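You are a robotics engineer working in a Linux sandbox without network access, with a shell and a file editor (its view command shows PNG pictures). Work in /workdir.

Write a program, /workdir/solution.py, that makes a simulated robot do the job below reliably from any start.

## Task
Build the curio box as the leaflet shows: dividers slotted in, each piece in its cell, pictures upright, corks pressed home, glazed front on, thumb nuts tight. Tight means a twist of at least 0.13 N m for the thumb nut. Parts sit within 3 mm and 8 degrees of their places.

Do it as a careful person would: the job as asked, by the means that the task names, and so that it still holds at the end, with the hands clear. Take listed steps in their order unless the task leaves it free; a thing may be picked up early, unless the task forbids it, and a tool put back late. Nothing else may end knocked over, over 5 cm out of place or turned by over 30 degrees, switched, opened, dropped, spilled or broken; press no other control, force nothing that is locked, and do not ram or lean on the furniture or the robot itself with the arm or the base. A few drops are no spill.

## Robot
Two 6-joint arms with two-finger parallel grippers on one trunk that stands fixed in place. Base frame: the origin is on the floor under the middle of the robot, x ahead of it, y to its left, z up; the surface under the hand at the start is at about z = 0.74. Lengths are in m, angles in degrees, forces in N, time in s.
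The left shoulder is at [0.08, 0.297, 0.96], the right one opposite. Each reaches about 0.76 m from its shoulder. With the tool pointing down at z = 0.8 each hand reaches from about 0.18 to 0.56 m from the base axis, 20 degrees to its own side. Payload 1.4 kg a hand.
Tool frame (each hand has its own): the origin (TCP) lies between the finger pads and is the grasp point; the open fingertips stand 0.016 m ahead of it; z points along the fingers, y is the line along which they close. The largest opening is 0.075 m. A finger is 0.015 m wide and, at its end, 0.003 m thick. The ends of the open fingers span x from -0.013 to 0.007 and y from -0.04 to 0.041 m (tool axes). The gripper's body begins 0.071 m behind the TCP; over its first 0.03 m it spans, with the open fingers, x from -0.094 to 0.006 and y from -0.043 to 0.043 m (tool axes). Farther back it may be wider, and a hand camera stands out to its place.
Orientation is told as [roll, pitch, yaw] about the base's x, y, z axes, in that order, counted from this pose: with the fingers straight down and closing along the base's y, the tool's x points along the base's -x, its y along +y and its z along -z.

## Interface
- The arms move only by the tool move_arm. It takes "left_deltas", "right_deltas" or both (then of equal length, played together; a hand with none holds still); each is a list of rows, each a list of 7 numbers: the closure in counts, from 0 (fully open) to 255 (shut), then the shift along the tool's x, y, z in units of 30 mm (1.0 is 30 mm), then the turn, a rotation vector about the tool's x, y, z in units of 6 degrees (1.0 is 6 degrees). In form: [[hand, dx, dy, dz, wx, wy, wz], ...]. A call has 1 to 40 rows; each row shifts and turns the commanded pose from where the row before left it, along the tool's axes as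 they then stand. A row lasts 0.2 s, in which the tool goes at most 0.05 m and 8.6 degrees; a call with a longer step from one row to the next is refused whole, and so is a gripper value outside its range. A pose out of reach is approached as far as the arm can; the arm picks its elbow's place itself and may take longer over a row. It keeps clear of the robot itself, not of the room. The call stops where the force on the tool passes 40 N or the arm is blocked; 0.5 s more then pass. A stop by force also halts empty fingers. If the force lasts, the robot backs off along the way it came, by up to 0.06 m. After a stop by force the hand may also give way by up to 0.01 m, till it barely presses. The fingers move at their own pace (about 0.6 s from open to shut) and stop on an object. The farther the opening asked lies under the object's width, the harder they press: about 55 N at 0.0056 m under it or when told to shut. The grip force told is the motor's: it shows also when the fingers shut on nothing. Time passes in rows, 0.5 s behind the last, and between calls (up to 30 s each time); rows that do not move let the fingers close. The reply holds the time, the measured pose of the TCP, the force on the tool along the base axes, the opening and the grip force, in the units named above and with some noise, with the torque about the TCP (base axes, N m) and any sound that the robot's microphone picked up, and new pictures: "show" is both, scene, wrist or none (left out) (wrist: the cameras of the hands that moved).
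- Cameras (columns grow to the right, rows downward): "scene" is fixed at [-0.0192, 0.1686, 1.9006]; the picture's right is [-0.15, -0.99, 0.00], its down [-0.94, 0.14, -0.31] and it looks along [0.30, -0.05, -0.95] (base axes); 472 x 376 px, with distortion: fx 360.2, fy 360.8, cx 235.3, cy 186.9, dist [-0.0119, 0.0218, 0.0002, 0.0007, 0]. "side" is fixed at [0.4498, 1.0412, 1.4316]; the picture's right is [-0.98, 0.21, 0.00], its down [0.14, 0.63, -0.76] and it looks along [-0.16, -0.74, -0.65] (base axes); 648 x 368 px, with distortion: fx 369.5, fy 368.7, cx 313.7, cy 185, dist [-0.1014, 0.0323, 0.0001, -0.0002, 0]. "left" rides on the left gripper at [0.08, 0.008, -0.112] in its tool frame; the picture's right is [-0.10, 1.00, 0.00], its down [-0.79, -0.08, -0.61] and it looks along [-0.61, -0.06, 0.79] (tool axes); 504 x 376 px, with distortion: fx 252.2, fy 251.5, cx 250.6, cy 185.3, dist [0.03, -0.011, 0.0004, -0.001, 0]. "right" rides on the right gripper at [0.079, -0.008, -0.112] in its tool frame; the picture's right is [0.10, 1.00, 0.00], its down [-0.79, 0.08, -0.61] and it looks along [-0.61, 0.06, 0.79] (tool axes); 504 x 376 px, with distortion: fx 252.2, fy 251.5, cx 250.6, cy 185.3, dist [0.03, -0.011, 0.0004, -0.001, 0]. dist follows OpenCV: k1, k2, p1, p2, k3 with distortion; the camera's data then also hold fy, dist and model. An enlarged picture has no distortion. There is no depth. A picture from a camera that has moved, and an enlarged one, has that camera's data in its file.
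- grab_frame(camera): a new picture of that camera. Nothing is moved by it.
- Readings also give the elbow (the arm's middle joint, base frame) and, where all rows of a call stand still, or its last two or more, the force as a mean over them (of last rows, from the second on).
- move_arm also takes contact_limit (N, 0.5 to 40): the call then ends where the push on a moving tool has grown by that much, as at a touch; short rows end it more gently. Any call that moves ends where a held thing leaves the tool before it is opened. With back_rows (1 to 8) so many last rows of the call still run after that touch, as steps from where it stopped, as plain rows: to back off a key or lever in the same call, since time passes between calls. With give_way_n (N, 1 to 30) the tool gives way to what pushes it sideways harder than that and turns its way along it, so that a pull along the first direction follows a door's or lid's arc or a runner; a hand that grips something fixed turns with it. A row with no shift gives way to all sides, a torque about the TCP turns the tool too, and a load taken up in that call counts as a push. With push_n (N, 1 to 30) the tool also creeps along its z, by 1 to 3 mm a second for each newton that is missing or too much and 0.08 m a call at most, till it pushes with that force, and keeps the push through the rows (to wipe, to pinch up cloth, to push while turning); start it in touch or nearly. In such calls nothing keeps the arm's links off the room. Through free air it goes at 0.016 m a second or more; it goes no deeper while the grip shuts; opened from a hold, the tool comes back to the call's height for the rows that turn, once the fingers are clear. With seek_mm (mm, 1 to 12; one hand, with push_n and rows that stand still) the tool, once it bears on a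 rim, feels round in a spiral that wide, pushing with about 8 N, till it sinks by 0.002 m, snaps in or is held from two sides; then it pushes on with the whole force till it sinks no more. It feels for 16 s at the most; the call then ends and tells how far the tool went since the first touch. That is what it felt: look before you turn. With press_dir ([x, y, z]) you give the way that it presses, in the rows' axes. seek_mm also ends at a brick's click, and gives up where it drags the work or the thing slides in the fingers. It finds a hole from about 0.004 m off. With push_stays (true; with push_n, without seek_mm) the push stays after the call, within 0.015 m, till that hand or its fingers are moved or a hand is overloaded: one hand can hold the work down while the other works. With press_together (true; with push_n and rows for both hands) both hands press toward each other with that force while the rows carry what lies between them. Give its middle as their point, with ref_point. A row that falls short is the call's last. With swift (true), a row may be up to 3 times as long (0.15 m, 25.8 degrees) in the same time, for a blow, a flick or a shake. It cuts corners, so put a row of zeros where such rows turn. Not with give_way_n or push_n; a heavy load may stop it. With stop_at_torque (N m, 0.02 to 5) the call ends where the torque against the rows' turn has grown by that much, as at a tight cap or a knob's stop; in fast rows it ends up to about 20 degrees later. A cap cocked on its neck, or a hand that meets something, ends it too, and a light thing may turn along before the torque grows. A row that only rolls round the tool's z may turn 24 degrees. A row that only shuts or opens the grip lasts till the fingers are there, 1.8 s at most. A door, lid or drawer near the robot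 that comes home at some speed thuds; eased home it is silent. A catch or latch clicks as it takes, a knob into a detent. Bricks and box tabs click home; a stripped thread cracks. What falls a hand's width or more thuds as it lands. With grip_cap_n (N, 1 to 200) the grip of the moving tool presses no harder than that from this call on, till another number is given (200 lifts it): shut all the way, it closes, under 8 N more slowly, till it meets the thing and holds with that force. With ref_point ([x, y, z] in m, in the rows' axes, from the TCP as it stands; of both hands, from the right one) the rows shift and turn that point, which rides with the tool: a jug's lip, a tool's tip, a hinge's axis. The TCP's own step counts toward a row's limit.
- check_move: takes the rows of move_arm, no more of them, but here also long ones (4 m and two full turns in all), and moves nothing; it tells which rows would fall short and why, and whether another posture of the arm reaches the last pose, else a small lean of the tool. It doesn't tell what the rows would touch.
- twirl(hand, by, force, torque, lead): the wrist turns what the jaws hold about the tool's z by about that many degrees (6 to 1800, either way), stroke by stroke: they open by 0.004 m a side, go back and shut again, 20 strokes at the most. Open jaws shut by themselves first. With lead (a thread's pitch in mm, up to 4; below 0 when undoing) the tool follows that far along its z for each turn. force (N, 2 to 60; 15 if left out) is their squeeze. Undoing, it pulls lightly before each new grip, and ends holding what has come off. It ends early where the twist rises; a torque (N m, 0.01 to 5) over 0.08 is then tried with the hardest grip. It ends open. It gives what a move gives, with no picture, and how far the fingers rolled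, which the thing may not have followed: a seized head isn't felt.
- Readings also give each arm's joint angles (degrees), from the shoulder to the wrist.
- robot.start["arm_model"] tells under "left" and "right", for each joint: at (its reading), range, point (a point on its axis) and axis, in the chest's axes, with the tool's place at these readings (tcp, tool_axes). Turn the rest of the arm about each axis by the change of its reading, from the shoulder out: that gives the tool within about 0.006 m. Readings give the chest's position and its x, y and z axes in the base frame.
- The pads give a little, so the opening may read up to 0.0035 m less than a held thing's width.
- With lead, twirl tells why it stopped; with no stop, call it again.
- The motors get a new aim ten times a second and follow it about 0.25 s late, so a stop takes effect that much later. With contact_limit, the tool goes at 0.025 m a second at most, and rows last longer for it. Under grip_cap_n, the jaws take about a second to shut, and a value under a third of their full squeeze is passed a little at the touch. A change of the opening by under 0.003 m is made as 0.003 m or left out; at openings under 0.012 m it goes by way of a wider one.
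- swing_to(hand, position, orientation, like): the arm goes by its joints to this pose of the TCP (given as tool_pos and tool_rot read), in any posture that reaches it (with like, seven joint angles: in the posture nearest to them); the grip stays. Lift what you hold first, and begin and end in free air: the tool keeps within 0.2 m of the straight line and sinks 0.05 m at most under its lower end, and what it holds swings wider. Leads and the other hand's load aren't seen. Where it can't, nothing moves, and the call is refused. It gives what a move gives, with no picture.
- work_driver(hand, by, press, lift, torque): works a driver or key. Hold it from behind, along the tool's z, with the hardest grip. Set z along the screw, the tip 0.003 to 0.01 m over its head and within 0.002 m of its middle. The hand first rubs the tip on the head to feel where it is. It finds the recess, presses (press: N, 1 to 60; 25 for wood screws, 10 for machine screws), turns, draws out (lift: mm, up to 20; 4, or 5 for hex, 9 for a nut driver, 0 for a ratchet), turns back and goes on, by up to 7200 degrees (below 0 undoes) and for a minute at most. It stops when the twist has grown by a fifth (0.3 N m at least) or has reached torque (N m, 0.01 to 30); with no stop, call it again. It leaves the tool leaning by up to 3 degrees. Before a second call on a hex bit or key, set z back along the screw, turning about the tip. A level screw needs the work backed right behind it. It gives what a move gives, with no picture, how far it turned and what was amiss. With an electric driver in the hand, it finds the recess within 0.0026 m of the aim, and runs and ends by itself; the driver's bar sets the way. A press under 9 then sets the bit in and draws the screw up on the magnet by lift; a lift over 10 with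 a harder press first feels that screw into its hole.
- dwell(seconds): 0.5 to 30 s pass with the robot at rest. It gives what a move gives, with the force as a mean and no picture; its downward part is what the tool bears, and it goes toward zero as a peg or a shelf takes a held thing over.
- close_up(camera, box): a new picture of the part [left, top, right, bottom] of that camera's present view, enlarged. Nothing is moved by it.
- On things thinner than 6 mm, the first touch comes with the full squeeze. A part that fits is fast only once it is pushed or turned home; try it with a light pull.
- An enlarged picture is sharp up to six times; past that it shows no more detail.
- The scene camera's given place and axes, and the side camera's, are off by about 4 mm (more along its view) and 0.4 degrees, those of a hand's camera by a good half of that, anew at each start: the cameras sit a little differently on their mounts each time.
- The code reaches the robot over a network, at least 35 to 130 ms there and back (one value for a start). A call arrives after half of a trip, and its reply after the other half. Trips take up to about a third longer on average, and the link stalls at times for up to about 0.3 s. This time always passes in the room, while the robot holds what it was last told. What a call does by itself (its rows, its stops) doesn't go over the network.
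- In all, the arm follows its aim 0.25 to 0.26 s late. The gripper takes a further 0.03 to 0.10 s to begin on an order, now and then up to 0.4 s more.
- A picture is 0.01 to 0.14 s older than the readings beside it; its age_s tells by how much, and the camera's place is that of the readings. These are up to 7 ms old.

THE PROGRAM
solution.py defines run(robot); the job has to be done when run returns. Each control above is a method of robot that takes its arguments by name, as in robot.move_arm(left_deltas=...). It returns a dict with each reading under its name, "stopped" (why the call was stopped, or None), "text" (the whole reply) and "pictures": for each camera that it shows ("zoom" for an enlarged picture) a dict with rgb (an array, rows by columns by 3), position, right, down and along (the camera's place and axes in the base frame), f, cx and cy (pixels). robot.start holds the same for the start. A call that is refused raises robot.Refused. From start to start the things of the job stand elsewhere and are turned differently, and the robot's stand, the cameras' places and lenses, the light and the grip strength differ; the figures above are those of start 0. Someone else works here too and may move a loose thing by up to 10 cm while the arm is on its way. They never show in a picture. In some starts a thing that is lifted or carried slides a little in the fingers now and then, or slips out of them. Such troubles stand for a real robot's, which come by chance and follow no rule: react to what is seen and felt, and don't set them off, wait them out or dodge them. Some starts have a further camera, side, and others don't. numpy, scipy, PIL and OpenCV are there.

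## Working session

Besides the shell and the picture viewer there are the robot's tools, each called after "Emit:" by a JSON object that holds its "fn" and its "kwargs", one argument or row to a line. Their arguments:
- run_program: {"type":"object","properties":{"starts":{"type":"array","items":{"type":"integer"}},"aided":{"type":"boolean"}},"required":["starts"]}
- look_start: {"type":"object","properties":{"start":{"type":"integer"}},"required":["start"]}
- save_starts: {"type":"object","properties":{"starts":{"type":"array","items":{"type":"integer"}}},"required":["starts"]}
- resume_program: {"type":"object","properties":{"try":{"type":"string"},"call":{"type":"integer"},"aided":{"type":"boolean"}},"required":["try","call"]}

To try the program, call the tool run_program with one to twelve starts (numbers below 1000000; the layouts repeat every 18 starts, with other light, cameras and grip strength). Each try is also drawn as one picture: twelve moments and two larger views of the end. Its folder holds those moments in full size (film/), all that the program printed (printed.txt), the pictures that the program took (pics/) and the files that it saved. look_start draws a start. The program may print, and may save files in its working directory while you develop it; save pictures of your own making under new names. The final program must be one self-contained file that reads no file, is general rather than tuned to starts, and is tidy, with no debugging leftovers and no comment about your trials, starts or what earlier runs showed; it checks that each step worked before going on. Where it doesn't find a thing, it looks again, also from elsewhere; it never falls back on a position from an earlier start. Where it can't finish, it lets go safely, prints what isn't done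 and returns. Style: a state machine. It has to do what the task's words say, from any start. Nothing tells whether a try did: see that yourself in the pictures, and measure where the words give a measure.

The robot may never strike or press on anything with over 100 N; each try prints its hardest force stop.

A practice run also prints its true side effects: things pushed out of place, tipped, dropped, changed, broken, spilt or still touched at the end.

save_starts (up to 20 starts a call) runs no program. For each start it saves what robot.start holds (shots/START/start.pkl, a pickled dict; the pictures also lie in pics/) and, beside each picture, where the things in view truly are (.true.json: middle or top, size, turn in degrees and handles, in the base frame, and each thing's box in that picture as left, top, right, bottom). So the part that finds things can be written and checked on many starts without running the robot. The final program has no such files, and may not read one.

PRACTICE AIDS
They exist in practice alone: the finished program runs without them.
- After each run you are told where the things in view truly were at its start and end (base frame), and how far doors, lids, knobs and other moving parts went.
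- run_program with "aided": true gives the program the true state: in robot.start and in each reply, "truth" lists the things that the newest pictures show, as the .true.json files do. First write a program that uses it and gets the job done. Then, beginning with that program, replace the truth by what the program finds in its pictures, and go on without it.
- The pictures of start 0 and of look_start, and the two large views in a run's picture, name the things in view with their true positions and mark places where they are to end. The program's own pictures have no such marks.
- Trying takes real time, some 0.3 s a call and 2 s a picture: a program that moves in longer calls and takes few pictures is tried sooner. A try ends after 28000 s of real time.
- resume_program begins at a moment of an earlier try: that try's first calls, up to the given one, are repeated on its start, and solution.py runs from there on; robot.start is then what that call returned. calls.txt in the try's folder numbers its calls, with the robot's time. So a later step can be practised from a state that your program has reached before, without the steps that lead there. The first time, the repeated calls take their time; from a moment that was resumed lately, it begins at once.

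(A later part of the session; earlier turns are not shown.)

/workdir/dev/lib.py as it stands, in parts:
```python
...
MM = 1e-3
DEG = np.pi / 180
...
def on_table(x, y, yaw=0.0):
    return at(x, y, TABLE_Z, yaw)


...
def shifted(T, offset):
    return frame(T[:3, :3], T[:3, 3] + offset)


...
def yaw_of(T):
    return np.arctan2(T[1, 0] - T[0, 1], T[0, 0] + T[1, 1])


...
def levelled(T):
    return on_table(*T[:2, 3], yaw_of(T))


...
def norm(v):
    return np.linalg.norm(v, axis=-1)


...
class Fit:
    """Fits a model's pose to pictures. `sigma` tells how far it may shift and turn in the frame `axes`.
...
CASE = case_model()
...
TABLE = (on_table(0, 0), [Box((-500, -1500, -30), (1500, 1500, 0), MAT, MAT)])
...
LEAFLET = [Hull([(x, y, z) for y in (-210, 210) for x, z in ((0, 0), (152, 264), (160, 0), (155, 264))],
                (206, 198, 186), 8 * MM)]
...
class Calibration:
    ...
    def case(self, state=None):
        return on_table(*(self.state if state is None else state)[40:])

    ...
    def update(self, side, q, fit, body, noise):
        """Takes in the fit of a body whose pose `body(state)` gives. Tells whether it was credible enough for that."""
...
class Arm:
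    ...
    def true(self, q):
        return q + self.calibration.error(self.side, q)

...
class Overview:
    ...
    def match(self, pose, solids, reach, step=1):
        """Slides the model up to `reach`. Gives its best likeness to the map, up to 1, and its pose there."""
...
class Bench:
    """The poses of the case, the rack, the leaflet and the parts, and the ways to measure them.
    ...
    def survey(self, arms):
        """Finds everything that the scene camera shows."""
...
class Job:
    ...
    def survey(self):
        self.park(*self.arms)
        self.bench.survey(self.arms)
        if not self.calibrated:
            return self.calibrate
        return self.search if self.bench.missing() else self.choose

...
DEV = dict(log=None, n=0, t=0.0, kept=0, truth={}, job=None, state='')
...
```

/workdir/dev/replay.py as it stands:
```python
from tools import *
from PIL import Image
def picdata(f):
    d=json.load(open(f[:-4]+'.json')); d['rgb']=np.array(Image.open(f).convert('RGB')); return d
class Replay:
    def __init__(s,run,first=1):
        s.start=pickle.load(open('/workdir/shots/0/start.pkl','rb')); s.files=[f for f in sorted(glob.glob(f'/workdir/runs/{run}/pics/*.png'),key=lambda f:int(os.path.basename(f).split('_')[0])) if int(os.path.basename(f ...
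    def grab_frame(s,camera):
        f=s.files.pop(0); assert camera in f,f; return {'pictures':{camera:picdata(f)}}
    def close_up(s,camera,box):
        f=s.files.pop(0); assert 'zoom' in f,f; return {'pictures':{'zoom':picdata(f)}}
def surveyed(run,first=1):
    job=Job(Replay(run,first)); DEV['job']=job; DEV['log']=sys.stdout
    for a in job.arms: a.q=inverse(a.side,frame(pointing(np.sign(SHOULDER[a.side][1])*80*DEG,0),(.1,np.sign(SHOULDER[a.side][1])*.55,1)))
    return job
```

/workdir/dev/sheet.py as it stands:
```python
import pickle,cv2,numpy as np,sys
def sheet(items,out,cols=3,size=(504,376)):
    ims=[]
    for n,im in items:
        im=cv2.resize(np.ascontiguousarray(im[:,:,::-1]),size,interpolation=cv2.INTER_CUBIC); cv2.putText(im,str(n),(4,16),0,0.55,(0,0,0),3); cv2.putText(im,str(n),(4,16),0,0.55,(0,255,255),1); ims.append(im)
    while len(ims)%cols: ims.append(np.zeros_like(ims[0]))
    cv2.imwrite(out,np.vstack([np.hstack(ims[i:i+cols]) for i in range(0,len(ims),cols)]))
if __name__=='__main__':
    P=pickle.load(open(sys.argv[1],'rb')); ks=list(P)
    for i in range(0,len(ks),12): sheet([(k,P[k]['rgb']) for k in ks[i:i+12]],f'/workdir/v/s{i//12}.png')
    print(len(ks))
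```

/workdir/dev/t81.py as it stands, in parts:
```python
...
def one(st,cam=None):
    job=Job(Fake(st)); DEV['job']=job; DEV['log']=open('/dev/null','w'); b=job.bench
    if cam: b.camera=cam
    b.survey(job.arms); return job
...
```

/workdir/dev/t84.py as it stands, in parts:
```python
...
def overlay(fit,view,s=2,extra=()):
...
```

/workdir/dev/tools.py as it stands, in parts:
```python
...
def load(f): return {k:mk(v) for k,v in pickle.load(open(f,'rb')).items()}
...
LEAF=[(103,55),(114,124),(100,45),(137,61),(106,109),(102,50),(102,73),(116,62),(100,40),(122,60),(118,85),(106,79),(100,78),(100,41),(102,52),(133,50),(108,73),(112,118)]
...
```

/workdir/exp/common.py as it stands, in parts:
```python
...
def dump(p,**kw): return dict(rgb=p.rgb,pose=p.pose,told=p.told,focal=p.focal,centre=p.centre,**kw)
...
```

```bash
cd /workdir && cat src/p2_vision.py
```

```text
# ---------------------------------------------------------------------------------------------
# Solids, pictures and the fitting of models to edges

UNKNOWN = (np.nan,) * 3


class Box:
    """An upright box with the colours of its top and its sides; `step` spaces its edge points."""

    def __init__(self, low, high, top, side, step=6 * MM):
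        self.low, self.high = np.minimum(low, high) * MM, np.maximum(low, high) * MM
        self.top, self.side, self.step = top, side, step
        self.outline = None

    def hit(self, origin, rays):
        a, b = (self.low - origin) / rays, (self.high - origin) / rays
        near = np.minimum(a, b)
        depth = near.max(1)
        return np.where((depth < np.maximum(a, b).min(1)) & (depth > 0), depth, np.inf), near.argmax(1) == 2

    def edges(self, eye):
        if self.outline is None:
            points, ways = [np.zeros((0, 3))], [np.zeros((0, 3))]
            for k in range(3):
                i, j = (k + 1) % 3, (k + 2) % 3
                count = int(round((self.high[k] - self.low[k]) / self.step))
                for a, b in itertools.product((self.low, self.high), repeat=2) if count > 1 else ():
                    line = np.empty((count, 3))
                    line[:, k] = self.low[k] + (self.high[k] - self.low[k]) * (np.arange(count) + 0.5) / count
                    line[:, i], line[:, j] = a[i], b[j]
                    points.append(line)
                    ways.append(np.tile(np.eye(3)[k], (count, 1)))
            self.outline = np.vstack(points), np.vstack(ways)
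        return self.outline

    def corners(self):
        return np.array(list(itertools.product(*zip(self.low, self.high))))


class Round:
    """An upright cylinder, tube (with `bore`) or cone (with `foot`, its lower radius)."""

    def __init__(self, x, y, radius, z0, z1, top, side, bore=0.0, foot=None, count=24):
        self.centre = np.array([x, y]) * MM
        self.radius, self.z0, self.z1, self.bore = radius * MM, z0 * MM, z1 * MM, bore * MM
        self.foot = self.radius if foot is None else foot * MM
        self.top, self.side, self.count = top, side, count

    def hit(self, origin, rays):
        e = origin[:2] - self.centre
        a, b, c = (rays[:, :2] ** 2).sum(1), rays[:, :2] @ e, e @ e
        depth, on_top = np.full(len(rays), np.inf), np.zeros(len(rays), bool)
        for z, radius in ((self.z1, self.radius), (self.z0, self.foot)):
            t = (z - origin[2]) / rays[:, 2]
            square = a * t * t + 2 * b * t + c
            depth = np.where((t > 0) & (square < radius**2) & (square >= self.bore**2), np.minimum(t, depth), depth)
        cap = depth
        taper = (self.radius - self.foot) / (self.z1 - self.z0)
        walls = [(self.foot + taper * (origin[2] - self.z0), taper * rays[:, 2], -1)]
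        for r, grow, sign in walls + [(self.bore, 0.0, 1)] * bool(self.bore):
            A, B = a - grow**2, b - r * grow
            root = B * B - A * (c - r * r)
            t = (sign * np.sqrt(np.abs(root)) - B) / A
            z = origin[2] + t * rays[:, 2]
            depth = np.where((root > 0) & (t > 0) & (z > self.z0) & (z < self.z1), np.minimum(t, depth), depth)
        return depth, depth == cap

    def edges(self, eye):
        angle = np.arange(self.count) * 2 * np.pi / max(self.count, 1)
        out = np.c_[np.cos(angle), np.sin(angle), 0 * angle]
        rims = [(self.radius, self.z1)] + [(self.bore, self.z1)] * bool(self.bore)
        if self.z1 - self.z0 > 0.8 * MM:
            rims += [(self.foot, self.z0)] + [(self.bore, self.z0)] * bool(self.bore)
        points = [out * r + [*self.centre, z] for r, z in rims]
        ways = [np.cross(UP, out)] * len(rims)
        if self.z1 - self.z0 > 7 * MM and self.count:
            e = eye[:2] - self.centre
            spread = np.arccos(min(1.0, self.radius / norm(e)))
            share = (np.arange(8)[:, None] + 0.5) / 8
            for a in np.arctan2(e[1], e[0]) + np.array([spread, -spread]):
                low, high = (np.array([*(self.centre + r * np.array([np.cos(a), np.sin(a)])), z])
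                             for r, z in ((self.foot, self.z0), (self.radius, self.z1)))
                points.append(low + share * (high - low))
                ways.append(np.tile(unit(high - low), (8, 1)))
        return np.vstack(points), np.vstack(ways)

    def corners(self):
        return np.array([[*(self.centre + r * np.array([np.cos(a), np.sin(a)])), z]
                         for r, z in ((self.foot, self.z0), (self.radius, self.z1))
                         for a in np.arange(16) * np.pi / 8])


class Hull:
    """A convex body with eight corners, in the order of a box's."""

    def __init__(self, corners, colour=UNKNOWN, step=3 * MM):
        self.points = np.array(corners, float) * MM
        planes = np.unique(ConvexHull(self.points).equations.round(6), axis=0)
        self.normals, self.offsets = planes[:, :3], planes[:, 3]
        self.top = self.side = colour
        self.step = step

    def hit(self, origin, rays):
        toward = rays @ self.normals.T
        t = -(self.normals @ origin + self.offsets) / np.where(toward == 0, 1e-12, toward)
        enter, leave = np.where(toward < 0, t, 0).max(1), np.where(toward < 0, np.inf, t).min(1)
        return np.where((enter < leave) & (enter > 0), enter, np.inf), np.zeros(len(rays), bool)

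    def edges(self, eye=None):
        points, ways = [], []
        for a, b in (self.points[[i, i | bit]] for i in range(8) for bit in (1, 2, 4) if not i & bit):
            count = int(norm(b - a) / self.step) + 1
            points.append(a + (b - a) * (np.arange(count)[:, None] + 0.5) / count)
            ways.append(np.tile(unit(b - a), (count, 1)))
        return np.vstack(points), np.vstack(ways)

    def corners(self):
        return self.points


class Posed:
    """A solid that is moved to another pose."""

    def __init__(self, pose, solid):
        self.pose, self.solid, self.top, self.side = pose, solid, solid.top, solid.side

    def hit(self, origin, rays):
        return self.solid.hit(apply(inv(self.pose), origin), rays @ self.pose[:3, :3])

    def edges(self, eye):
        points, ways = self.solid.edges(apply(inv(self.pose), eye))
        return apply(self.pose, points), ways @ self.pose[:3, :3].T

    def corners(self):
        return apply(self.pose, self.solid.corners())


class Picture:
    """An undistorted picture with its camera's pose."""

    def __init__(self, data):
        self.rgb = data["rgb"]
        self.focal = np.array([data["f"], data.get("fy", data["f"])], float)
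        self.centre = np.array([data["cx"], data["cy"]], float) - 0.5
        u, _, v = np.linalg.svd(np.array([data["right"], data["down"], data["along"]], float).T)
        self.pose = self.told = frame(u @ v, data["position"])
        self.size = np.array(self.rgb.shape[1::-1])
        if data.get("dist") is not None:
            K = np.array([[self.focal[0], 0, self.centre[0]], [0, self.focal[1], self.centre[1]], [0, 0, 1]])
            self.rgb = cv2.undistort(self.rgb, K, np.array(data["dist"], float))
        self.smooth, self.grains = cv2.GaussianBlur(self.rgb.astype(np.float32), (0, 0), 0.7), {}

    def grain(self, blur):
        """The direction of the edges, as a field of doubled angles that is longer where they are clear."""
        if blur not in self.grains:
            dx, dy = (cv2.Sobel(self.smooth, -1, *order, scale=1 / 8) for order in ((1, 0), (0, 1)))
            xx, xy, yy = ((a * b).sum(-1) for a, b in ((dx, dx), (dx, dy), (dy, dy)))
            field = np.dstack([xx - yy, 2 * xy]) / (xx + yy + 40)[..., None]
            self.grains[blur] = cv2.GaussianBlur(field, (0, 0), blur * 0.4)
        return self.grains[blur]

    def local(self, points):
        return (points - self.pose[:3, 3]) @ self.pose[:3, :3]

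    def pixels(self, points):
        X = self.local(points)
        return X[..., :2] / np.maximum(X[..., 2:], 1e-3) * self.focal + self.centre

    def rays(self, pixels):
        flat = (pixels - self.centre) / self.focal
        return np.concatenate([flat, np.ones_like(flat[..., :1])], -1) @ self.pose[:3, :3].T

    def inside(self, pixels, border=4):
        return ((pixels > border) & (pixels < self.size - 1 - border)).all(-1)

    def sample(self, pixels, image=None):
        pixels = pixels.astype(np.float32)
        return cv2.remap(self.smooth if image is None else image, pixels[..., 0], pixels[..., 1],
                         cv2.INTER_LINEAR, borderMode=cv2.BORDER_REPLICATE)


def cast(bodies, origin, rays):
    """Colour, depth and body number that each ray meets first. A body is (pose, solids)."""
    depth, colour = np.full(len(rays), np.inf), np.full((len(rays), 3), np.nan)
    which = np.full(len(rays), -1)
    with np.errstate(divide="ignore", invalid="ignore"):
        for number, (pose, solids) in enumerate(bodies):
            start, ways = apply(inv(pose), origin), rays @ pose[:3, :3]
            for solid in solids:
                t, on_top = solid.hit(start, ways)
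                nearer = t < depth
                if nearer.any():
                    depth[nearer], which[nearer] = t[nearer], number
                    colour[nearer] = np.where(on_top[nearer, None], solid.top, solid.side)
    return colour, depth, which


class Edges:
    """The edge points of a model that a picture should show, each with the change of colour across it.

    A `blind` view takes any change of colour, for close views of parts whose shading is not known.
    """

    def __init__(self, picture, pose, solids, scenery, blind=False):
        eye = picture.pose[:3, 3]
        outlines = [solid.edges(apply(inv(pose), eye)) for solid in solids]
        points, ways = (np.vstack(part) for part in zip(*outlines))
        world = apply(pose, points)
        pixels, depth = picture.pixels(world), picture.local(world)[:, 2]
        along = unit(picture.pixels(world + 1e-4 * ways @ pose[:3, :3].T) - pixels)
        index = np.flatnonzero((depth > 0.02) & picture.inside(pixels))
        normals, pixels = np.c_[-along[index, 1], along[index, 0]], pixels[index]
        probes = np.vstack([pixels + k * normals for k in (1.5, -1.5, 0.1, -0.1)])
        colour, seen, which = cast([(pose, solids)] + scenery, eye, picture.rays(probes))
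        if blind:
            colour[(which != 0) & (seen > np.tile(depth[index], 4))] = -100
        colour, seen = colour.reshape(4, -1, 3), seen.reshape(4, -1)
        change = colour[0] - colour[1]
        keep = ((norm(change) > 45) & (seen[2:].min(0) > depth[index] - 1.5 * MM)
                & (norm(colour[:2] - colour[2:]).sum(0) < 1))
        self.picture, self.index, self.points, self.normals = picture, index[keep], points[index[keep]], normals[keep]
        self.blind, self.change = blind, unit(change[keep])
        self.contrast = np.full(keep.sum(), 40.0) if blind else norm(change[keep])

    def strength(self, gradient, pick=slice(None)):
        """How strongly colour gradients (..., point, 3) run the expected way."""
        if self.blind:
            return norm(gradient)
        return np.maximum((gradient * self.change[pick]).sum(-1), 0) ** 3 / ((gradient**2).sum(-1) + 1e-3)

    def best_shift(self, pose, reach):
        """The shift in pixels, up to `reach`, that lays most points on fitting edges, and its score."""
        step = max(2.0, reach / 18)
        pick = slice(None, None, 1 + len(self.points) // 250)
        grid = np.array(list(itertools.product(np.arange(-reach, reach + 0.1, step), repeat=2)))
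        grid = grid[norm(grid) <= reach]
        pixels, normals = self.picture.pixels(apply(pose, self.points[pick]))[None] + grid[:, None], self.normals[pick]
        if self.blind:
            doubled = np.c_[normals[:, 0] ** 2 - normals[:, 1] ** 2, 2 * normals.prod(1)]
            score = (self.picture.sample(pixels, self.picture.grain(step)) * doubled).sum(-1).mean(1)
        else:
            image = cv2.GaussianBlur(self.picture.smooth, (0, 0), step * 0.6)
            gradient = self.picture.sample(pixels + normals / 2, image) - self.picture.sample(pixels - normals / 2, image)
            score = np.tanh(self.strength(gradient, pick) * step**0.5 / (self.contrast[pick] * 0.12)).mean(1)
        score = score * (1 - 0.1 * (norm(grid) / reach) ** 2)
        return score.max(), grid[score.argmax()]

    def measure(self, pose, reach):
        """Finds each point's edge within `reach` pixels along its normal."""
        pixels = self.picture.pixels(apply(pose, self.points))
        offsets = np.arange(-reach - 1, reach + 1.01, 0.5)
        line = pixels[None] + offsets[:, None, None] * self.normals
        aside, spread = self.normals[:, ::-1] * [1, -1], (-3, -1.5, 0, 1.5, 3) if self.blind else (-1, 0, 1)
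        profile = sum(self.picture.sample(line + k * aside) for k in spread) / len(spread)
        power, offsets = self.strength(profile[2:] - profile[:-2]), offsets[1:-1]
        peaks = power[1:-1] * (power[1:-1] >= power[:-2]) * (power[1:-1] > power[2:])
        liking = np.minimum(peaks, 0.3 * self.contrast) * np.exp(-0.5 * (offsets[1:-1, None] / reach) ** 2)
        j, i = liking.argmax(0), np.arange(len(pixels))
        a, b, c = power[j, i], power[j + 1, i], power[j + 2, i]
        fine = np.clip(0.25 * (a - c) / np.minimum(a - 2 * b + c, -1e-6), -0.5, 0.5)
        self.found = pixels + (offsets[j + 1] + fine)[:, None] * self.normals
        self.weight = np.clip(peaks[j, i] / (0.15 * self.contrast), 0, 1) * (peaks[j, i] > (2.5 if self.blind else 4))

    def linearise(self, pose, axes):
        """Distances to the found edges, and their change with a twist in the frame `axes`."""
        picture, world = self.picture, apply(pose, self.points)
        X, scaled = picture.local(world), self.normals * picture.focal
        slope = np.c_[scaled, -(scaled * X[:, :2]).sum(1) / X[:, 2]] / X[:, 2:]
        slope = slope @ picture.pose[:3, :3].T @ axes[:3, :3]
        miss = ((self.found - picture.pixels(world)) * self.normals).sum(1)
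        return miss, np.c_[slope, np.cross(apply(inv(axes), world), slope)]


class Fit:
    """Fits a model's pose to pictures. `sigma` tells how far it may shift and turn in the frame `axes`.

    With `reach`, the first picture is searched that many pixels around the pose and its `variants`.
    """

    def __init__(self, pictures, pose, solids, scenery, sigma, axes=None, reach=0, rounds=(6, 4, 3, 2, 2),
                 blind=False, variants=()):
        self.pose, self.score, self.count, self.information = pose, 0.0, 0, np.zeros((6, 6))
        self.views, self.start = [], pose
        self.axes = axes = pose if axes is None else axes
        prior = np.diag(np.asarray(sigma, float) ** -2)
        moved = np.zeros(6)
        if reach:
            moved = self.first_guess(Edges(pictures[0], pose, solids, scenery, blind), prior, reach, variants)
        for number, width in enumerate(rounds):
            self.pose = self.posed(moved)
            if number in (0, 2):
                views = (Edges(picture, self.pose, solids, scenery, blind) for picture in pictures)
                self.views = [view for view in views if len(view.points)]
                if sum(len(view.points) for view in self.views) < 10:
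                    return
            for view in self.views:
                view.measure(self.pose, width)
            sure = np.concatenate([view.weight for view in self.views])
            for step in range(4):
                miss, slope = (np.concatenate(part) for part in
                               zip(*(view.linearise(self.pose, axes @ twist(moved)) for view in self.views)))
                weight = sure / (1 + (miss / (0.3 * width / (1 + 0.5 * step) + 0.2)) ** 2) ** 2
                self.information = slope.T @ (slope * weight[:, None])
                change = np.linalg.solve(self.information + prior, slope.T @ (weight * miss) - prior @ moved)
                moved = untwist(twist(moved) @ twist(change))
                self.pose = self.posed(moved)
        self.count = len(miss)
        self.score = np.mean((sure > 0.3) & (np.abs(miss) < 1.2))

    def posed(self, moved):
        return self.axes @ twist(moved) @ inv(self.axes) @ self.start

    def first_guess(self, view, prior, reach, variants):
        if len(view.points) < 10:
            return np.zeros(6)
        (_, shift), pose = max(((view.best_shift(pose, reach), pose) for pose in (self.start, *variants)),
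                               key=lambda option: option[0][0])
        view.found = view.picture.pixels(apply(pose, view.points)) + shift
        moved = untwist(inv(self.axes) @ pose @ inv(self.start) @ self.axes)
        for _ in range(3):
            miss, slope = view.linearise(self.posed(moved), self.axes @ twist(moved))
            change = np.linalg.solve(slope.T @ slope + prior, slope.T @ miss - prior @ moved)
            moved = untwist(twist(moved) @ twist(change))
        return moved
```

```bash
cd /workdir && cat dev/tools.py | head -60; grep -l find_leaflet dev/t*.py; python3 - <<'E'
import json
d=json.load(open('/workdir/shots/1000/pics/000_scene.true.json'))
print(type(d)); print([ (t['name'],t['centre'],t.get('yaw')) for t in (d if isinstance(d,list) else d['things'])])
E
```

```text
import sys; sys.path.insert(0,'/workdir/dev')
from lib import *; import pickle,json,glob,time
from sheet import sheet
np.set_printoptions(precision=1,suppress=True,linewidth=200)
def mk(d):
    p=Picture.__new__(Picture); p.__dict__.update(d); p.grains={}; p.size=np.array(p.rgb.shape[1::-1]); p.smooth=cv2.GaussianBlur(p.rgb.astype(np.float32),(0,0),.7); return p
def load(f): return {k:mk(v) for k,v in pickle.load(open(f,'rb')).items()}
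def overlay(p,pose,solids,scen,k=1,im=None,col=(255,0,0),blind=False):
    im=cv2.resize(p.rgb,None,fx=k,fy=k,interpolation=cv2.INTER_CUBIC) if im is None else im
    e=Edges(p,pose,solids,scen,blind)
    for u in (p.pixels(apply(pose,e.points))+.5)*k-.5: cv2.circle(im,(int(round(u[0]*8)),int(round(u[1]*8))),11,col,-1,cv2.LINE_AA,3)
    return im
def mmdeg(T):
    v=untwist(T); return np.r_[v[:3]/MM,v[3:]/DEG]
from scipy.optimize import least_squares
def bundle(fn,G,free,groups,widths=(8,5,3,2,2),gs=2.0,blind=False):
    """groups: [pictures,pose,scenery,sigma(6)] ; poses are updated in place"""
    G=dict(G); G0=dict(G); n=len(free); P0=[g[1] for g in groups]
    for w in widths:
        S=fn(G); SS=[fn({**G,k:G[k]+1e-5}) for k in free]; R=[];J=[];W=[]
        for i,g in enumerate(groups):
            for p in g[0]:
                e=Edges(p,g[1],S,g[2],blind)
                if not len(e.points): continue
                e.measure(g[1],w); r,sl=e.linearise(g[1],g[1]); j=np.zeros((len(r),n+6*len(groups))); j[:,n+6*i:n+6*i+6]=sl*g[3]; eye=apply(inv(g[1]),p.pose[:3,3])
                for a,s in enumerate(SS):
                    q=np.vstack([o.edges(eye)[0] for o in s]); j[:,a]=((q[e.index]-e.points)*sl[:,:3]).sum(1)/1e-5
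                R.append(r);J.append(j);W.append(e.weight)
        r,J,W=np.concatenate(R),np.vstack(J),np.concatenate(W); pr=np.r_[np.full(n,gs**-2),np.ones(6*len(groups))]
        x0=np.r_[[G[k]-G0[k] for k in free],np.concatenate([untwist(inv(a)@g[1])/g[3] for a,g in zip(P0,groups)])]; x=0*x0
        for it in range(5):
            V=W/(1+((r-J@x)/(.4*w/(1+.5*it)+.2))**2)**2; H=J.T@(J*V[:,None])+np.diag(pr); x=np.linalg.solve(H,J.T@(V*r)-pr*x0)
        for a,k in enumerate(free): G[k]+=x[a]
        for i,g in enumerate(groups): g[1]=g[1]@twist(x[n+6*i:n+6*i+6]*g[3])
    print({k:round(float(G[k]),2) for k in free},'inl',np.mean((np.abs(r-J@x)<1)&(W>.3)).round(2),len(r)); return G
def truths(s):
    T={}
    for cam in ('scene','side','left','right'):
        j=json.load(open(f'/workdir/shots/{s}/pics/000_{cam}.true.json'))
        for t in (j if isinstance(j,list) else j['things']):
            L=T.setdefault(t['name'],[])
            if not any(u['centre']==t['centre'] for u in L): L.append(t)
    return T
NAMES={'jar':'{} pigment jar','reel':'{} cotton reel','block':'{} picture block'}
def tname(p): return NAMES[p.kind].format(p.name.split()[0]) if p.kind in NAMES else {'cork':'cork stopper','front':'glazed front'}.get(p.name,p.name)
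class FakeRobot:
    def __init__(s,st): s.start=pickle.load(open(f'/workdir/shots/{st}/start.pkl','rb'))
LEAF=[(103,55),(114,124),(100,45),(137,61),(106,109),(102,50),(102,73),(116,62),(100,40),(122,60),(118,85),(106,79),(100,78),(100,41),(102,52),(133,50),(108,73),(112,118)]
def survey_dir(st): return {10:'/workdir/runs/011_start10',11:'/workdir/runs/018_start11'}.get(st) or glob.glob(f'/workdir/runs/03[12]_start{st}')[0]
dev/t83.py
<class 'dict'>
[('black curio case', [0.37, 0.099, 0.769], -90.0), ('long divider', [0.551, -0.245, 0.762], -90.0), ('short divider', [0.517, -0.165, 0.762], -90.0), ('short divider', [0.517, -0.325, 0.762], -90.0), ('short divider', [0.483, -0.245, 0.762], -90.0), ('red pigment jar', [0.319, -0.108, 0.751], -110.0), ('blue pigment jar', [0.608, -0.168, 0.751], 140.0), ('green pigment jar', [0.379, -0.076, 0.751], 79.0), ('red cotton reel', [0.238, -0.337, 0.755], 163.0), ('black cotton reel', [0.628, -0.252, 0.755], -171.0), ('fish picture block', [0.283, -0.431, 0.753], -95.0), ('bee picture block', [0.363, -0.267, 0.753], -24.0), ('watch picture block', [0.298, -0.271, 0.753], -77.0), ('glazed front', [0.304, 0.406, 0.753], -93.0), ('cork stopper', [0.254, 0.134, 0.748], -153.0), ('cork stopper', [0.403, -0.121, 0.748], 175.0)]
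```

View /workdir/runs/051_start89/pics/001_scene.png

```text
The path /workdir/runs/051_start89/pics/001_scene.png does not exist. Please provide a valid path.
```

```bash
cd /workdir && ls runs/051_start89/pics | head -30; cat dev/t83.py; cat dev/show.py
```

```text
000_left.json
000_left.png
000_right.json
000_right.png
000_scene.json
000_scene.png
000_side.json
000_side.png
004_scene.json
004_scene.png
005_zoom.json
005_zoom.png
006_zoom.json
006_zoom.png
007_zoom.json
007_zoom.png
008_zoom.json
008_zoom.png
009_zoom.json
009_zoom.png
010_zoom.json
010_zoom.png
011_zoom.json
011_zoom.png
012_zoom.json
012_zoom.png
013_zoom.json
013_zoom.png
014_zoom.json
014_zoom.png
from t81 import *
class Done(Exception): pass
def leaf(st,cam):
    S={}
    def fl(self,case):
        S['v']=self; S['case']=case; raise Done
    old=lib.Overview.find_leaflet; lib.Overview.find_leaflet=fl
    try: one(st,cam)
    except Done: pass
    except Trouble: return None
    finally: lib.Overview.find_leaflet=old
    return S['v'],S['case'],DEV['job']
if __name__=='__main__':
  for st in sorted(map(int,sys.argv[2:]),key=lambda s:s%18):
    r=leaf(st,sys.argv[1])
    if not r: continue
    v,case,job=r; d=np.array(truths(st)['black curio case'][0]['centre'][:2])-case[:2,3]
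    p=v.find_leaflet(case)
    q=v.best([p@at(yaw=a*DEG) for a in range(-8,9,2)],LEAFLET,.015,3)[1]
    f=Fit([v.pictures[0]],p,LEAFLET,[TABLE,(case,CASE)]+[arm_body(a) for a in job.arms],[.01,.01,1e-3,1e-3,1e-3,.05],reach=8,blind=True)
    print(st%18,st,*[((x[:2,3]+d)/MM).round().tolist()+[round(yaw_of(x)/DEG,1).item()] for x in (p,q,f.pose)],round(f.score,2),f.count,flush=True)
import sys,glob,cv2,os; sys.path.insert(0,'/workdir/dev')
from sheet import sheet
run=sys.argv[1]; items=[]
for pat in sys.argv[2:]:
    fs=sorted(glob.glob(f'/workdir/runs/{run}/k/{pat}*.jpg')) or sorted(glob.glob(f'/workdir/runs/{run}/{pat}'))
    items+=[(os.path.basename(f)[:-4],cv2.imread(f)[...,::-1]) for f in fs]
print(len(items)); sheet(items[:12],'/workdir/v/a.png',cols=min(3,len(items)) if len(items)!=4 else 2)
```

```bash
cd /workdir && cat > dev/t93.py <<'E'
from replay import *
import io, lib
def leaflet_view(run):
    S={}
    class Done(Exception): pass
    def fl(self,view,hiding):
        S.update(view=view,hiding=hiding,bench=self); raise Done
    old=lib.Bench.find_leaflet; lib.Bench.find_leaflet=fl
    job=surveyed(run); DEV['log']=io.StringIO()
    try: job.bench.survey(job.arms)
    except Done: pass
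    finally: lib.Bench.find_leaflet=old
    return S['bench'],S['view'],S['hiding']
if __name__=='__main__':
    b,v,h=leaflet_view(sys.argv[1])
    print('case',b.case[:2,3],yaw_of(b.case)/DEG)
    p=v.pictures[0]; im=None
    for pose,col in ((on_table(.628,.069),(255,0,0)),(on_table(.592,.231),(0,0,255))):
        im=overlay(p,pose,LEAFLET,[TABLE],2,im,col,True)
    m=np.dstack([v.bare*255,v.seen*255,0*v.seen]).astype(np.uint8)[::-1,::-1]
    sheet([('a',im),('b',m)],'/workdir/v/a.png',cols=2)
E
cd dev && python3 t93.py 051_start89
```

```text
case [0.5 0.1] -89.56156242941663
```

View /workdir/v/a.png

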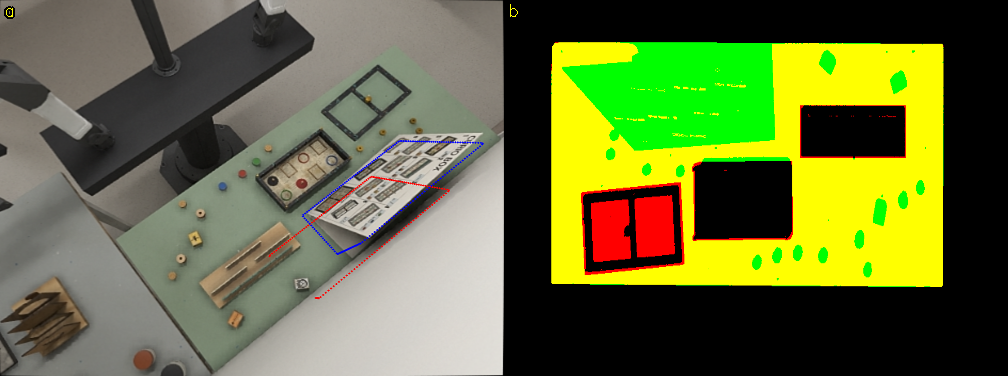

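```bash
cd /workdir && cat dev/t81.py; cat dev/t80.py | head -40
```

```text
# survey on saved starts with faked close-ups
from tools import *
import lib
class Fake(FakeRobot):
    def grab_frame(s,camera): return {'pictures':{camera:s.start['pictures'][camera]}}
    def close_up(s,camera,box):
        d=s.start['pictures'][camera]; p=Picture(d); k=p.size[0]/(box[2]-box[0])
        M=np.array([[k,0,-k*box[0]],[0,k,-k*box[1]]]); rgb=cv2.warpAffine(p.rgb,M,tuple(p.size.tolist()),flags=cv2.INTER_CUBIC)
        return {'pictures':{'zoom':{**d,'rgb':rgb,'dist':None,'f':p.focal[0]*k,'fy':p.focal[1]*k,'cx':(p.centre[0]-box[0])*k,'cy':(p.centre[1]-box[1])*k}}}
def one(st,cam=None):
    job=Job(Fake(st)); DEV['job']=job; DEV['log']=open('/dev/null','w'); b=job.bench
    if cam: b.camera=cam
    b.survey(job.arms); return job
def report(st,cam):
    j=json.load(open(f'/workdir/shots/{st}/pics/000_{cam}.json')); head=f"{st%18:2d} {st} {cam} {j['along'][2]:.2f}"
    try: job=one(st,cam)
    except Trouble as e: return head+' '+str(e),None
    b=job.bench; T=truths(st); c=np.array(T['black curio case'][0]['centre']); d=c[:2]-b.case[:2,3]; errs={}
    for p in b.parts:
        ts=T.get(tname(p),[])
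        if p.pose is not None and ts and p.kind!='cork' and p.kind!='reel': errs[p.name]=min(norm(p.pose[:2,3]+d-t['centre'][:2]) for t in ts)
    leaf=(b.leaflet[:2,3]+d)/MM
    return f"{head} case {norm(d)/MM:.0f} leaf {leaf.round()} missing {len(b.missing())} bad {[(k,round(v/MM)) for k,v in errs.items() if v>.014]}",leaf
if __name__=='__main__':
    cam=sys.argv[1]; sts=[int(a) for a in sys.argv[2:]] or range(1000,1100)
    for st in sorted(sts,key=lambda s:(s%18,s)): print(report(st,cam)[0],flush=True)
from t78 import *
import lib
d='/workdir/runs/'+sys.argv[1]
S={}
old=lib.Overview.find_small
def fs(self,models):
    r=old(self,models); S['spots']=r; S['view']=self; return r
lib.Overview.find_small=fs
job,st=replay(d); b=job.bench; view=S['view']
im=np.clip(128+view.tints*200,0,255).astype(np.uint8); im[~view.seen]=(40,40,120)
for p in b.unseen: cv2.circle(im,view.cell(p)[::-1].tolist(),1,(255,255,0),-1)
for g in b.blind_spots():
    vp=viewpoints(job.arms,g,b.terrain())
    print((g.mean(0)[:2]/MM).round(),len(g),len(vp),vp and (vp[0][0].side,(vp[0][1][:3,3]/MM).round()))
    for p in g: cv2.circle(im,view.cell(p)[::-1].tolist(),2,(255,0,0),-1)
for n,ts in truths(st).items():
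    for t in ts: cv2.circle(im,view.cell(np.array(t['centre']))[::-1].tolist(),4,(0,255,0),1)
cv2.imwrite('/workdir/v/a.png',im[::-1,::-1,::-1])
print((b.mat/MM).round()[:,:2].tolist())
```

```bash
cd /workdir && cat > dev/t94.py <<'E'
# leaflet candidates on saved starts and runs
from t81 import *
from t93 import leaflet_view
import io
def view_of(st):
    if isinstance(st,str): return leaflet_view(st)
    S={}
    class Done(Exception): pass
    def fl(self,view,hiding):
        S.update(view=view,hiding=hiding,bench=self); raise Done
    old=lib.Bench.find_leaflet; lib.Bench.find_leaflet=fl
    try: one(st)
    except Done: pass
    finally: lib.Bench.find_leaflet=old
    return S['bench'],S['view'],S['hiding']
def cands(b,view,hiding):
    out=[]
    for y in (-0.15,-0.075,0,0.075,0.15):
        pose=on_table(b.case[0,3]+.15,b.case[1,3]+y)
        for reach,step in ((0.08,4),(0.02,2)): l,pose=view.match(pose,LEAFLET,reach,step)
        for dy in (0,-.02,.02):
            f=Fit(view.pictures[:1],shifted(pose,[0,dy,0]),LEAFLET,[TABLE,(b.case,CASE),*hiding],[0.01,0.01,0.001,0.001,0.001,0.05],reach=8,blind=True)
            out.append((y,dy,f.score,f.count,view.match(levelled(f.pose),LEAFLET,.003,2)[0],(f.pose-b.case)[:2,3]/MM))
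    return out
if __name__=='__main__':
    R={}
    for st in ([os.path.basename(r) for r in sorted(glob.glob('/workdir/runs/05[01]_start*'))] if sys.argv[1]=='r' else range(1000,1100)):
        try: R[st]=cands(*view_of(st))
        except Trouble as e: print(st,e)
    pickle.dump(R,open(f'/workdir/dev/leaf_{sys.argv[1]}.pkl','wb'))
E
cd dev && (time python3 t94.py r) & cd /workdir/dev && time python3 t94.py s; wait
cd /workdir/dev && cat > t95.py <<'E'
from tools import *
R={**pickle.load(open('leaf_r.pkl','rb')),**pickle.load(open('leaf_s.pkl','rb'))}
def ev(name,key,filt):
    bad=[]
    for st,c in R.items():
        n=int(st.split('start')[1]) if isinstance(st,str) else st
        best=max(filter(filt,c),key=key); e=norm(best[5]-LEAF[n%18])
        if e>8: bad.append((st,round(e)))
    print(name,len(bad),bad)
old=lambda c:c[0] in(-.15,0,.15) and c[1]==0
ev('old',lambda c:c[2],old)
for w in (1,2,3,5):
  ev(f'old+{w}',lambda c:c[2]+w*c[4],old)
  ev(f'all+{w}',lambda c:c[2]+w*c[4],lambda c:True)
  ev(f'3+{w}',lambda c:c[2]+w*c[4],lambda c:c[0] in(-.15,0,.15))
for c in R['051_start89']: print(c)
E
python3 t95.py
```

```text
1001 the case isn't found
1012 the case isn't found
1021 the case isn't found
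1050 the case isn't found
1055 the rack isn't found
1059 the case isn't found
1065 the case isn't found
1068 the case isn't found
1073 the rack isn't found
1093 the case isn't foundTraceback (most recent call last):
  File "/workdir/dev/t94.py", line 28, in <module>
    try: R[st]=cands(*view_of(st))
                      ~~~~~~~^^^^
  File "/workdir/dev/t94.py", line 6, in view_of
    if isinstance(st,str): return leaflet_view(st)
                                  ~~~~~~~~~~~~^^^^
  File "/workdir/dev/t93.py", line 10, in leaflet_view
    try: job.bench.survey(job.arms)
         ~~~~~~~~~~~~~~~~^^^^^^^^^^
  File "/workdir/dev/lib.py", line 1561, in survey
    whole, hiding = self.scene(), [PLATE] + [arm_body(arm) for arm in arms]
                    ~~~~~~~~~~^^
  File "/workdir/dev/lib.py", line 1526, in scene
    picture = Picture(self.robot.grab_frame(camera=self.camera)["pictures"][self.camera])
                      ~~~~~~~~~~~~~~~~~~~~~^^^^^^^^^^^^^^^^^^^^
  File "/workdir/dev/replay.py", line 9, in grab_frame
    f=s.files.pop(0); assert camera in f,f; return {'pictures':{camera:picdata(f)}}
                             ^^^^^^^^^^^
AssertionError: /workdir/runs/050_start47/pics/004_side.png

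real	0m0.613s
user	0m0.601s
sys	0m0.020s

real	5m4.497s
user	5m2.961s
sys	0m6.227s
Traceback (most recent call last):
  File "/workdir/dev/t95.py", line 2, in <module>
    R={**pickle.load(open('leaf_r.pkl','rb')),**pickle.load(open('leaf_s.pkl','rb'))}
                     ~~~~^^^^^^^^^^^^^^^^^^^
FileNotFoundError: [Errno 2] No such file or directory: 'leaf_r.pkl'
```

```bash
cd /workdir && grep -v -e kept -e "head pan" runs/051_start73/log.txt | cut -c1-220 | awk '/== .* glazed front/{f=1} f' | head -90; ls runs/051_start73/k | tail -20
```

```text
== approach glazed front call 842 t 854 cpu 98 mem 247
  hover 0.86 263 [-2.0 -1.1 1.0 | -0.1 0.2 0.4]
== grip glazed front call 846 t 865 cpu 98 mem 247
  at grip [0.6 0.8 1.4 | -0.2 -0.2 0.0] [-0.8 -0.3 0.0]
  shut 19.10 59.20 [0.7 0.5 1.5 | -0.1 -0.1 -0.0] [-0.5 -0.4 0.5]
== insert glazed front call 853 t 872 cpu 98 mem 247
  over [-0.5 0.6 0.1 | 0.1 -0.1 -0.1] (0.78 417)
helper 25 0.68
  large 0.82 496 [0.7 0.2 -0.8 | 0.0 -0.2 0.4]
  look [5.1 5.3 56.4 | 1.0 -1.4 0.2] (0.63 418) [-2.3 1.0 -1.9]
  large 0.76 480 [0.1 -0.2 0.0 | -0.0 -0.1 -0.1]
  look [2.6 3.7 23.8 | 0.6 -1.5 0.6] (0.59 402) [-0.1 -0.1 -0.5]
  large 0.68 495 [-0.4 0.1 0.5 | -0.0 0.0 -0.1]
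  look [-0.1 -0.0 16.2 | 0.1 -0.2 -0.1] (0.57 316) [4.0 -0.8 -1.4]
  large 0.62 481 [0.7 -0.3 -0.9 | -0.1 0.0 0.1]
  look [1.0 -0.0 9.5 | -0.0 -0.2 -0.1] (0.58 264) [-0.5 0.4 -1.9]
  large 0.56 494 [0.4 0.6 -0.4 | 0.4 0.0 -0.1]
  look [0.7 -1.0 -0.3 | 0.1 0.1 -0.1] (0.71 249) [-3.7 0.0 1.1]
== check glazed front call 880 t 905 cpu 105 mem 247
TROUBLE glazed front the hand's camera doesn't show the case where it was
== recover glazed front call 881 t 905 cpu 105 mem 247
== survey glazed front call 883 t 916 cpu 105 mem 247
find_case 0.67 0.55 [-0.9 -0.9 -0.0 | 0.0 0.0 -0.0] [-0.0 0.1 -0.0 | 0.0 0.0 -0.0]
assign 4 () [1.0 1.0 1.0]
== choose glazed front call 899 t 916 cpu 108 mem 267
  route [513.0 -6.8] None
== survey glazed front call 900 t 916 cpu 109 mem 267
find_case 0.67 0.55 [-0.8 -0.9 -0.0 | 0.0 0.0 1.0] [0.1 0.0 -0.0 | 0.0 0.0 0.0]
assign 4 () [1.0 1.0 1.0]
== choose glazed front call 916 t 916 cpu 112 mem 267
  route [513.0 -6.8] None
== survey glazed front call 917 t 916 cpu 112 mem 267
find_case 0.67 0.55 [-0.8 -0.9 -0.0 | 0.0 0.0 1.0] [-0.0 0.0 -0.0 | 0.0 0.0 -0.0]
assign 4 () [1.0 1.0 1.0]
== choose glazed front call 933 t 916 cpu 115 mem 267
  route [513.0 -6.8] None
== survey glazed front call 934 t 916 cpu 115 mem 267
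find_case 0.67 0.55 [-0.8 -0.9 -0.0 | 0.0 0.0 1.0] [0.0 0.0 -0.0 | 0.0 0.0 -0.0]
assign 4 () [1.0 1.0 1.0]
== choose glazed front call 950 t 916 cpu 118 mem 267
  route [513.0 -6.8] None
== finish glazed front call 951 t 916 cpu 118 mem 267
0140_rack.jpg
0140_rack.pkl
0146_rack.jpg
0146_rack.pkl
0225_rack.jpg
0225_rack.pkl
0273_rack.jpg
0273_rack.pkl
0279_rack.jpg
0279_rack.pkl
0376_hover.jpg
0376_hover.pkl
0713_hover.jpg
0713_hover.pkl
0870_sight.jpg
0870_sight.pkl
0877_large.jpg
0877_large.pkl
0881_sight.jpg
0881_sight.pkl
```

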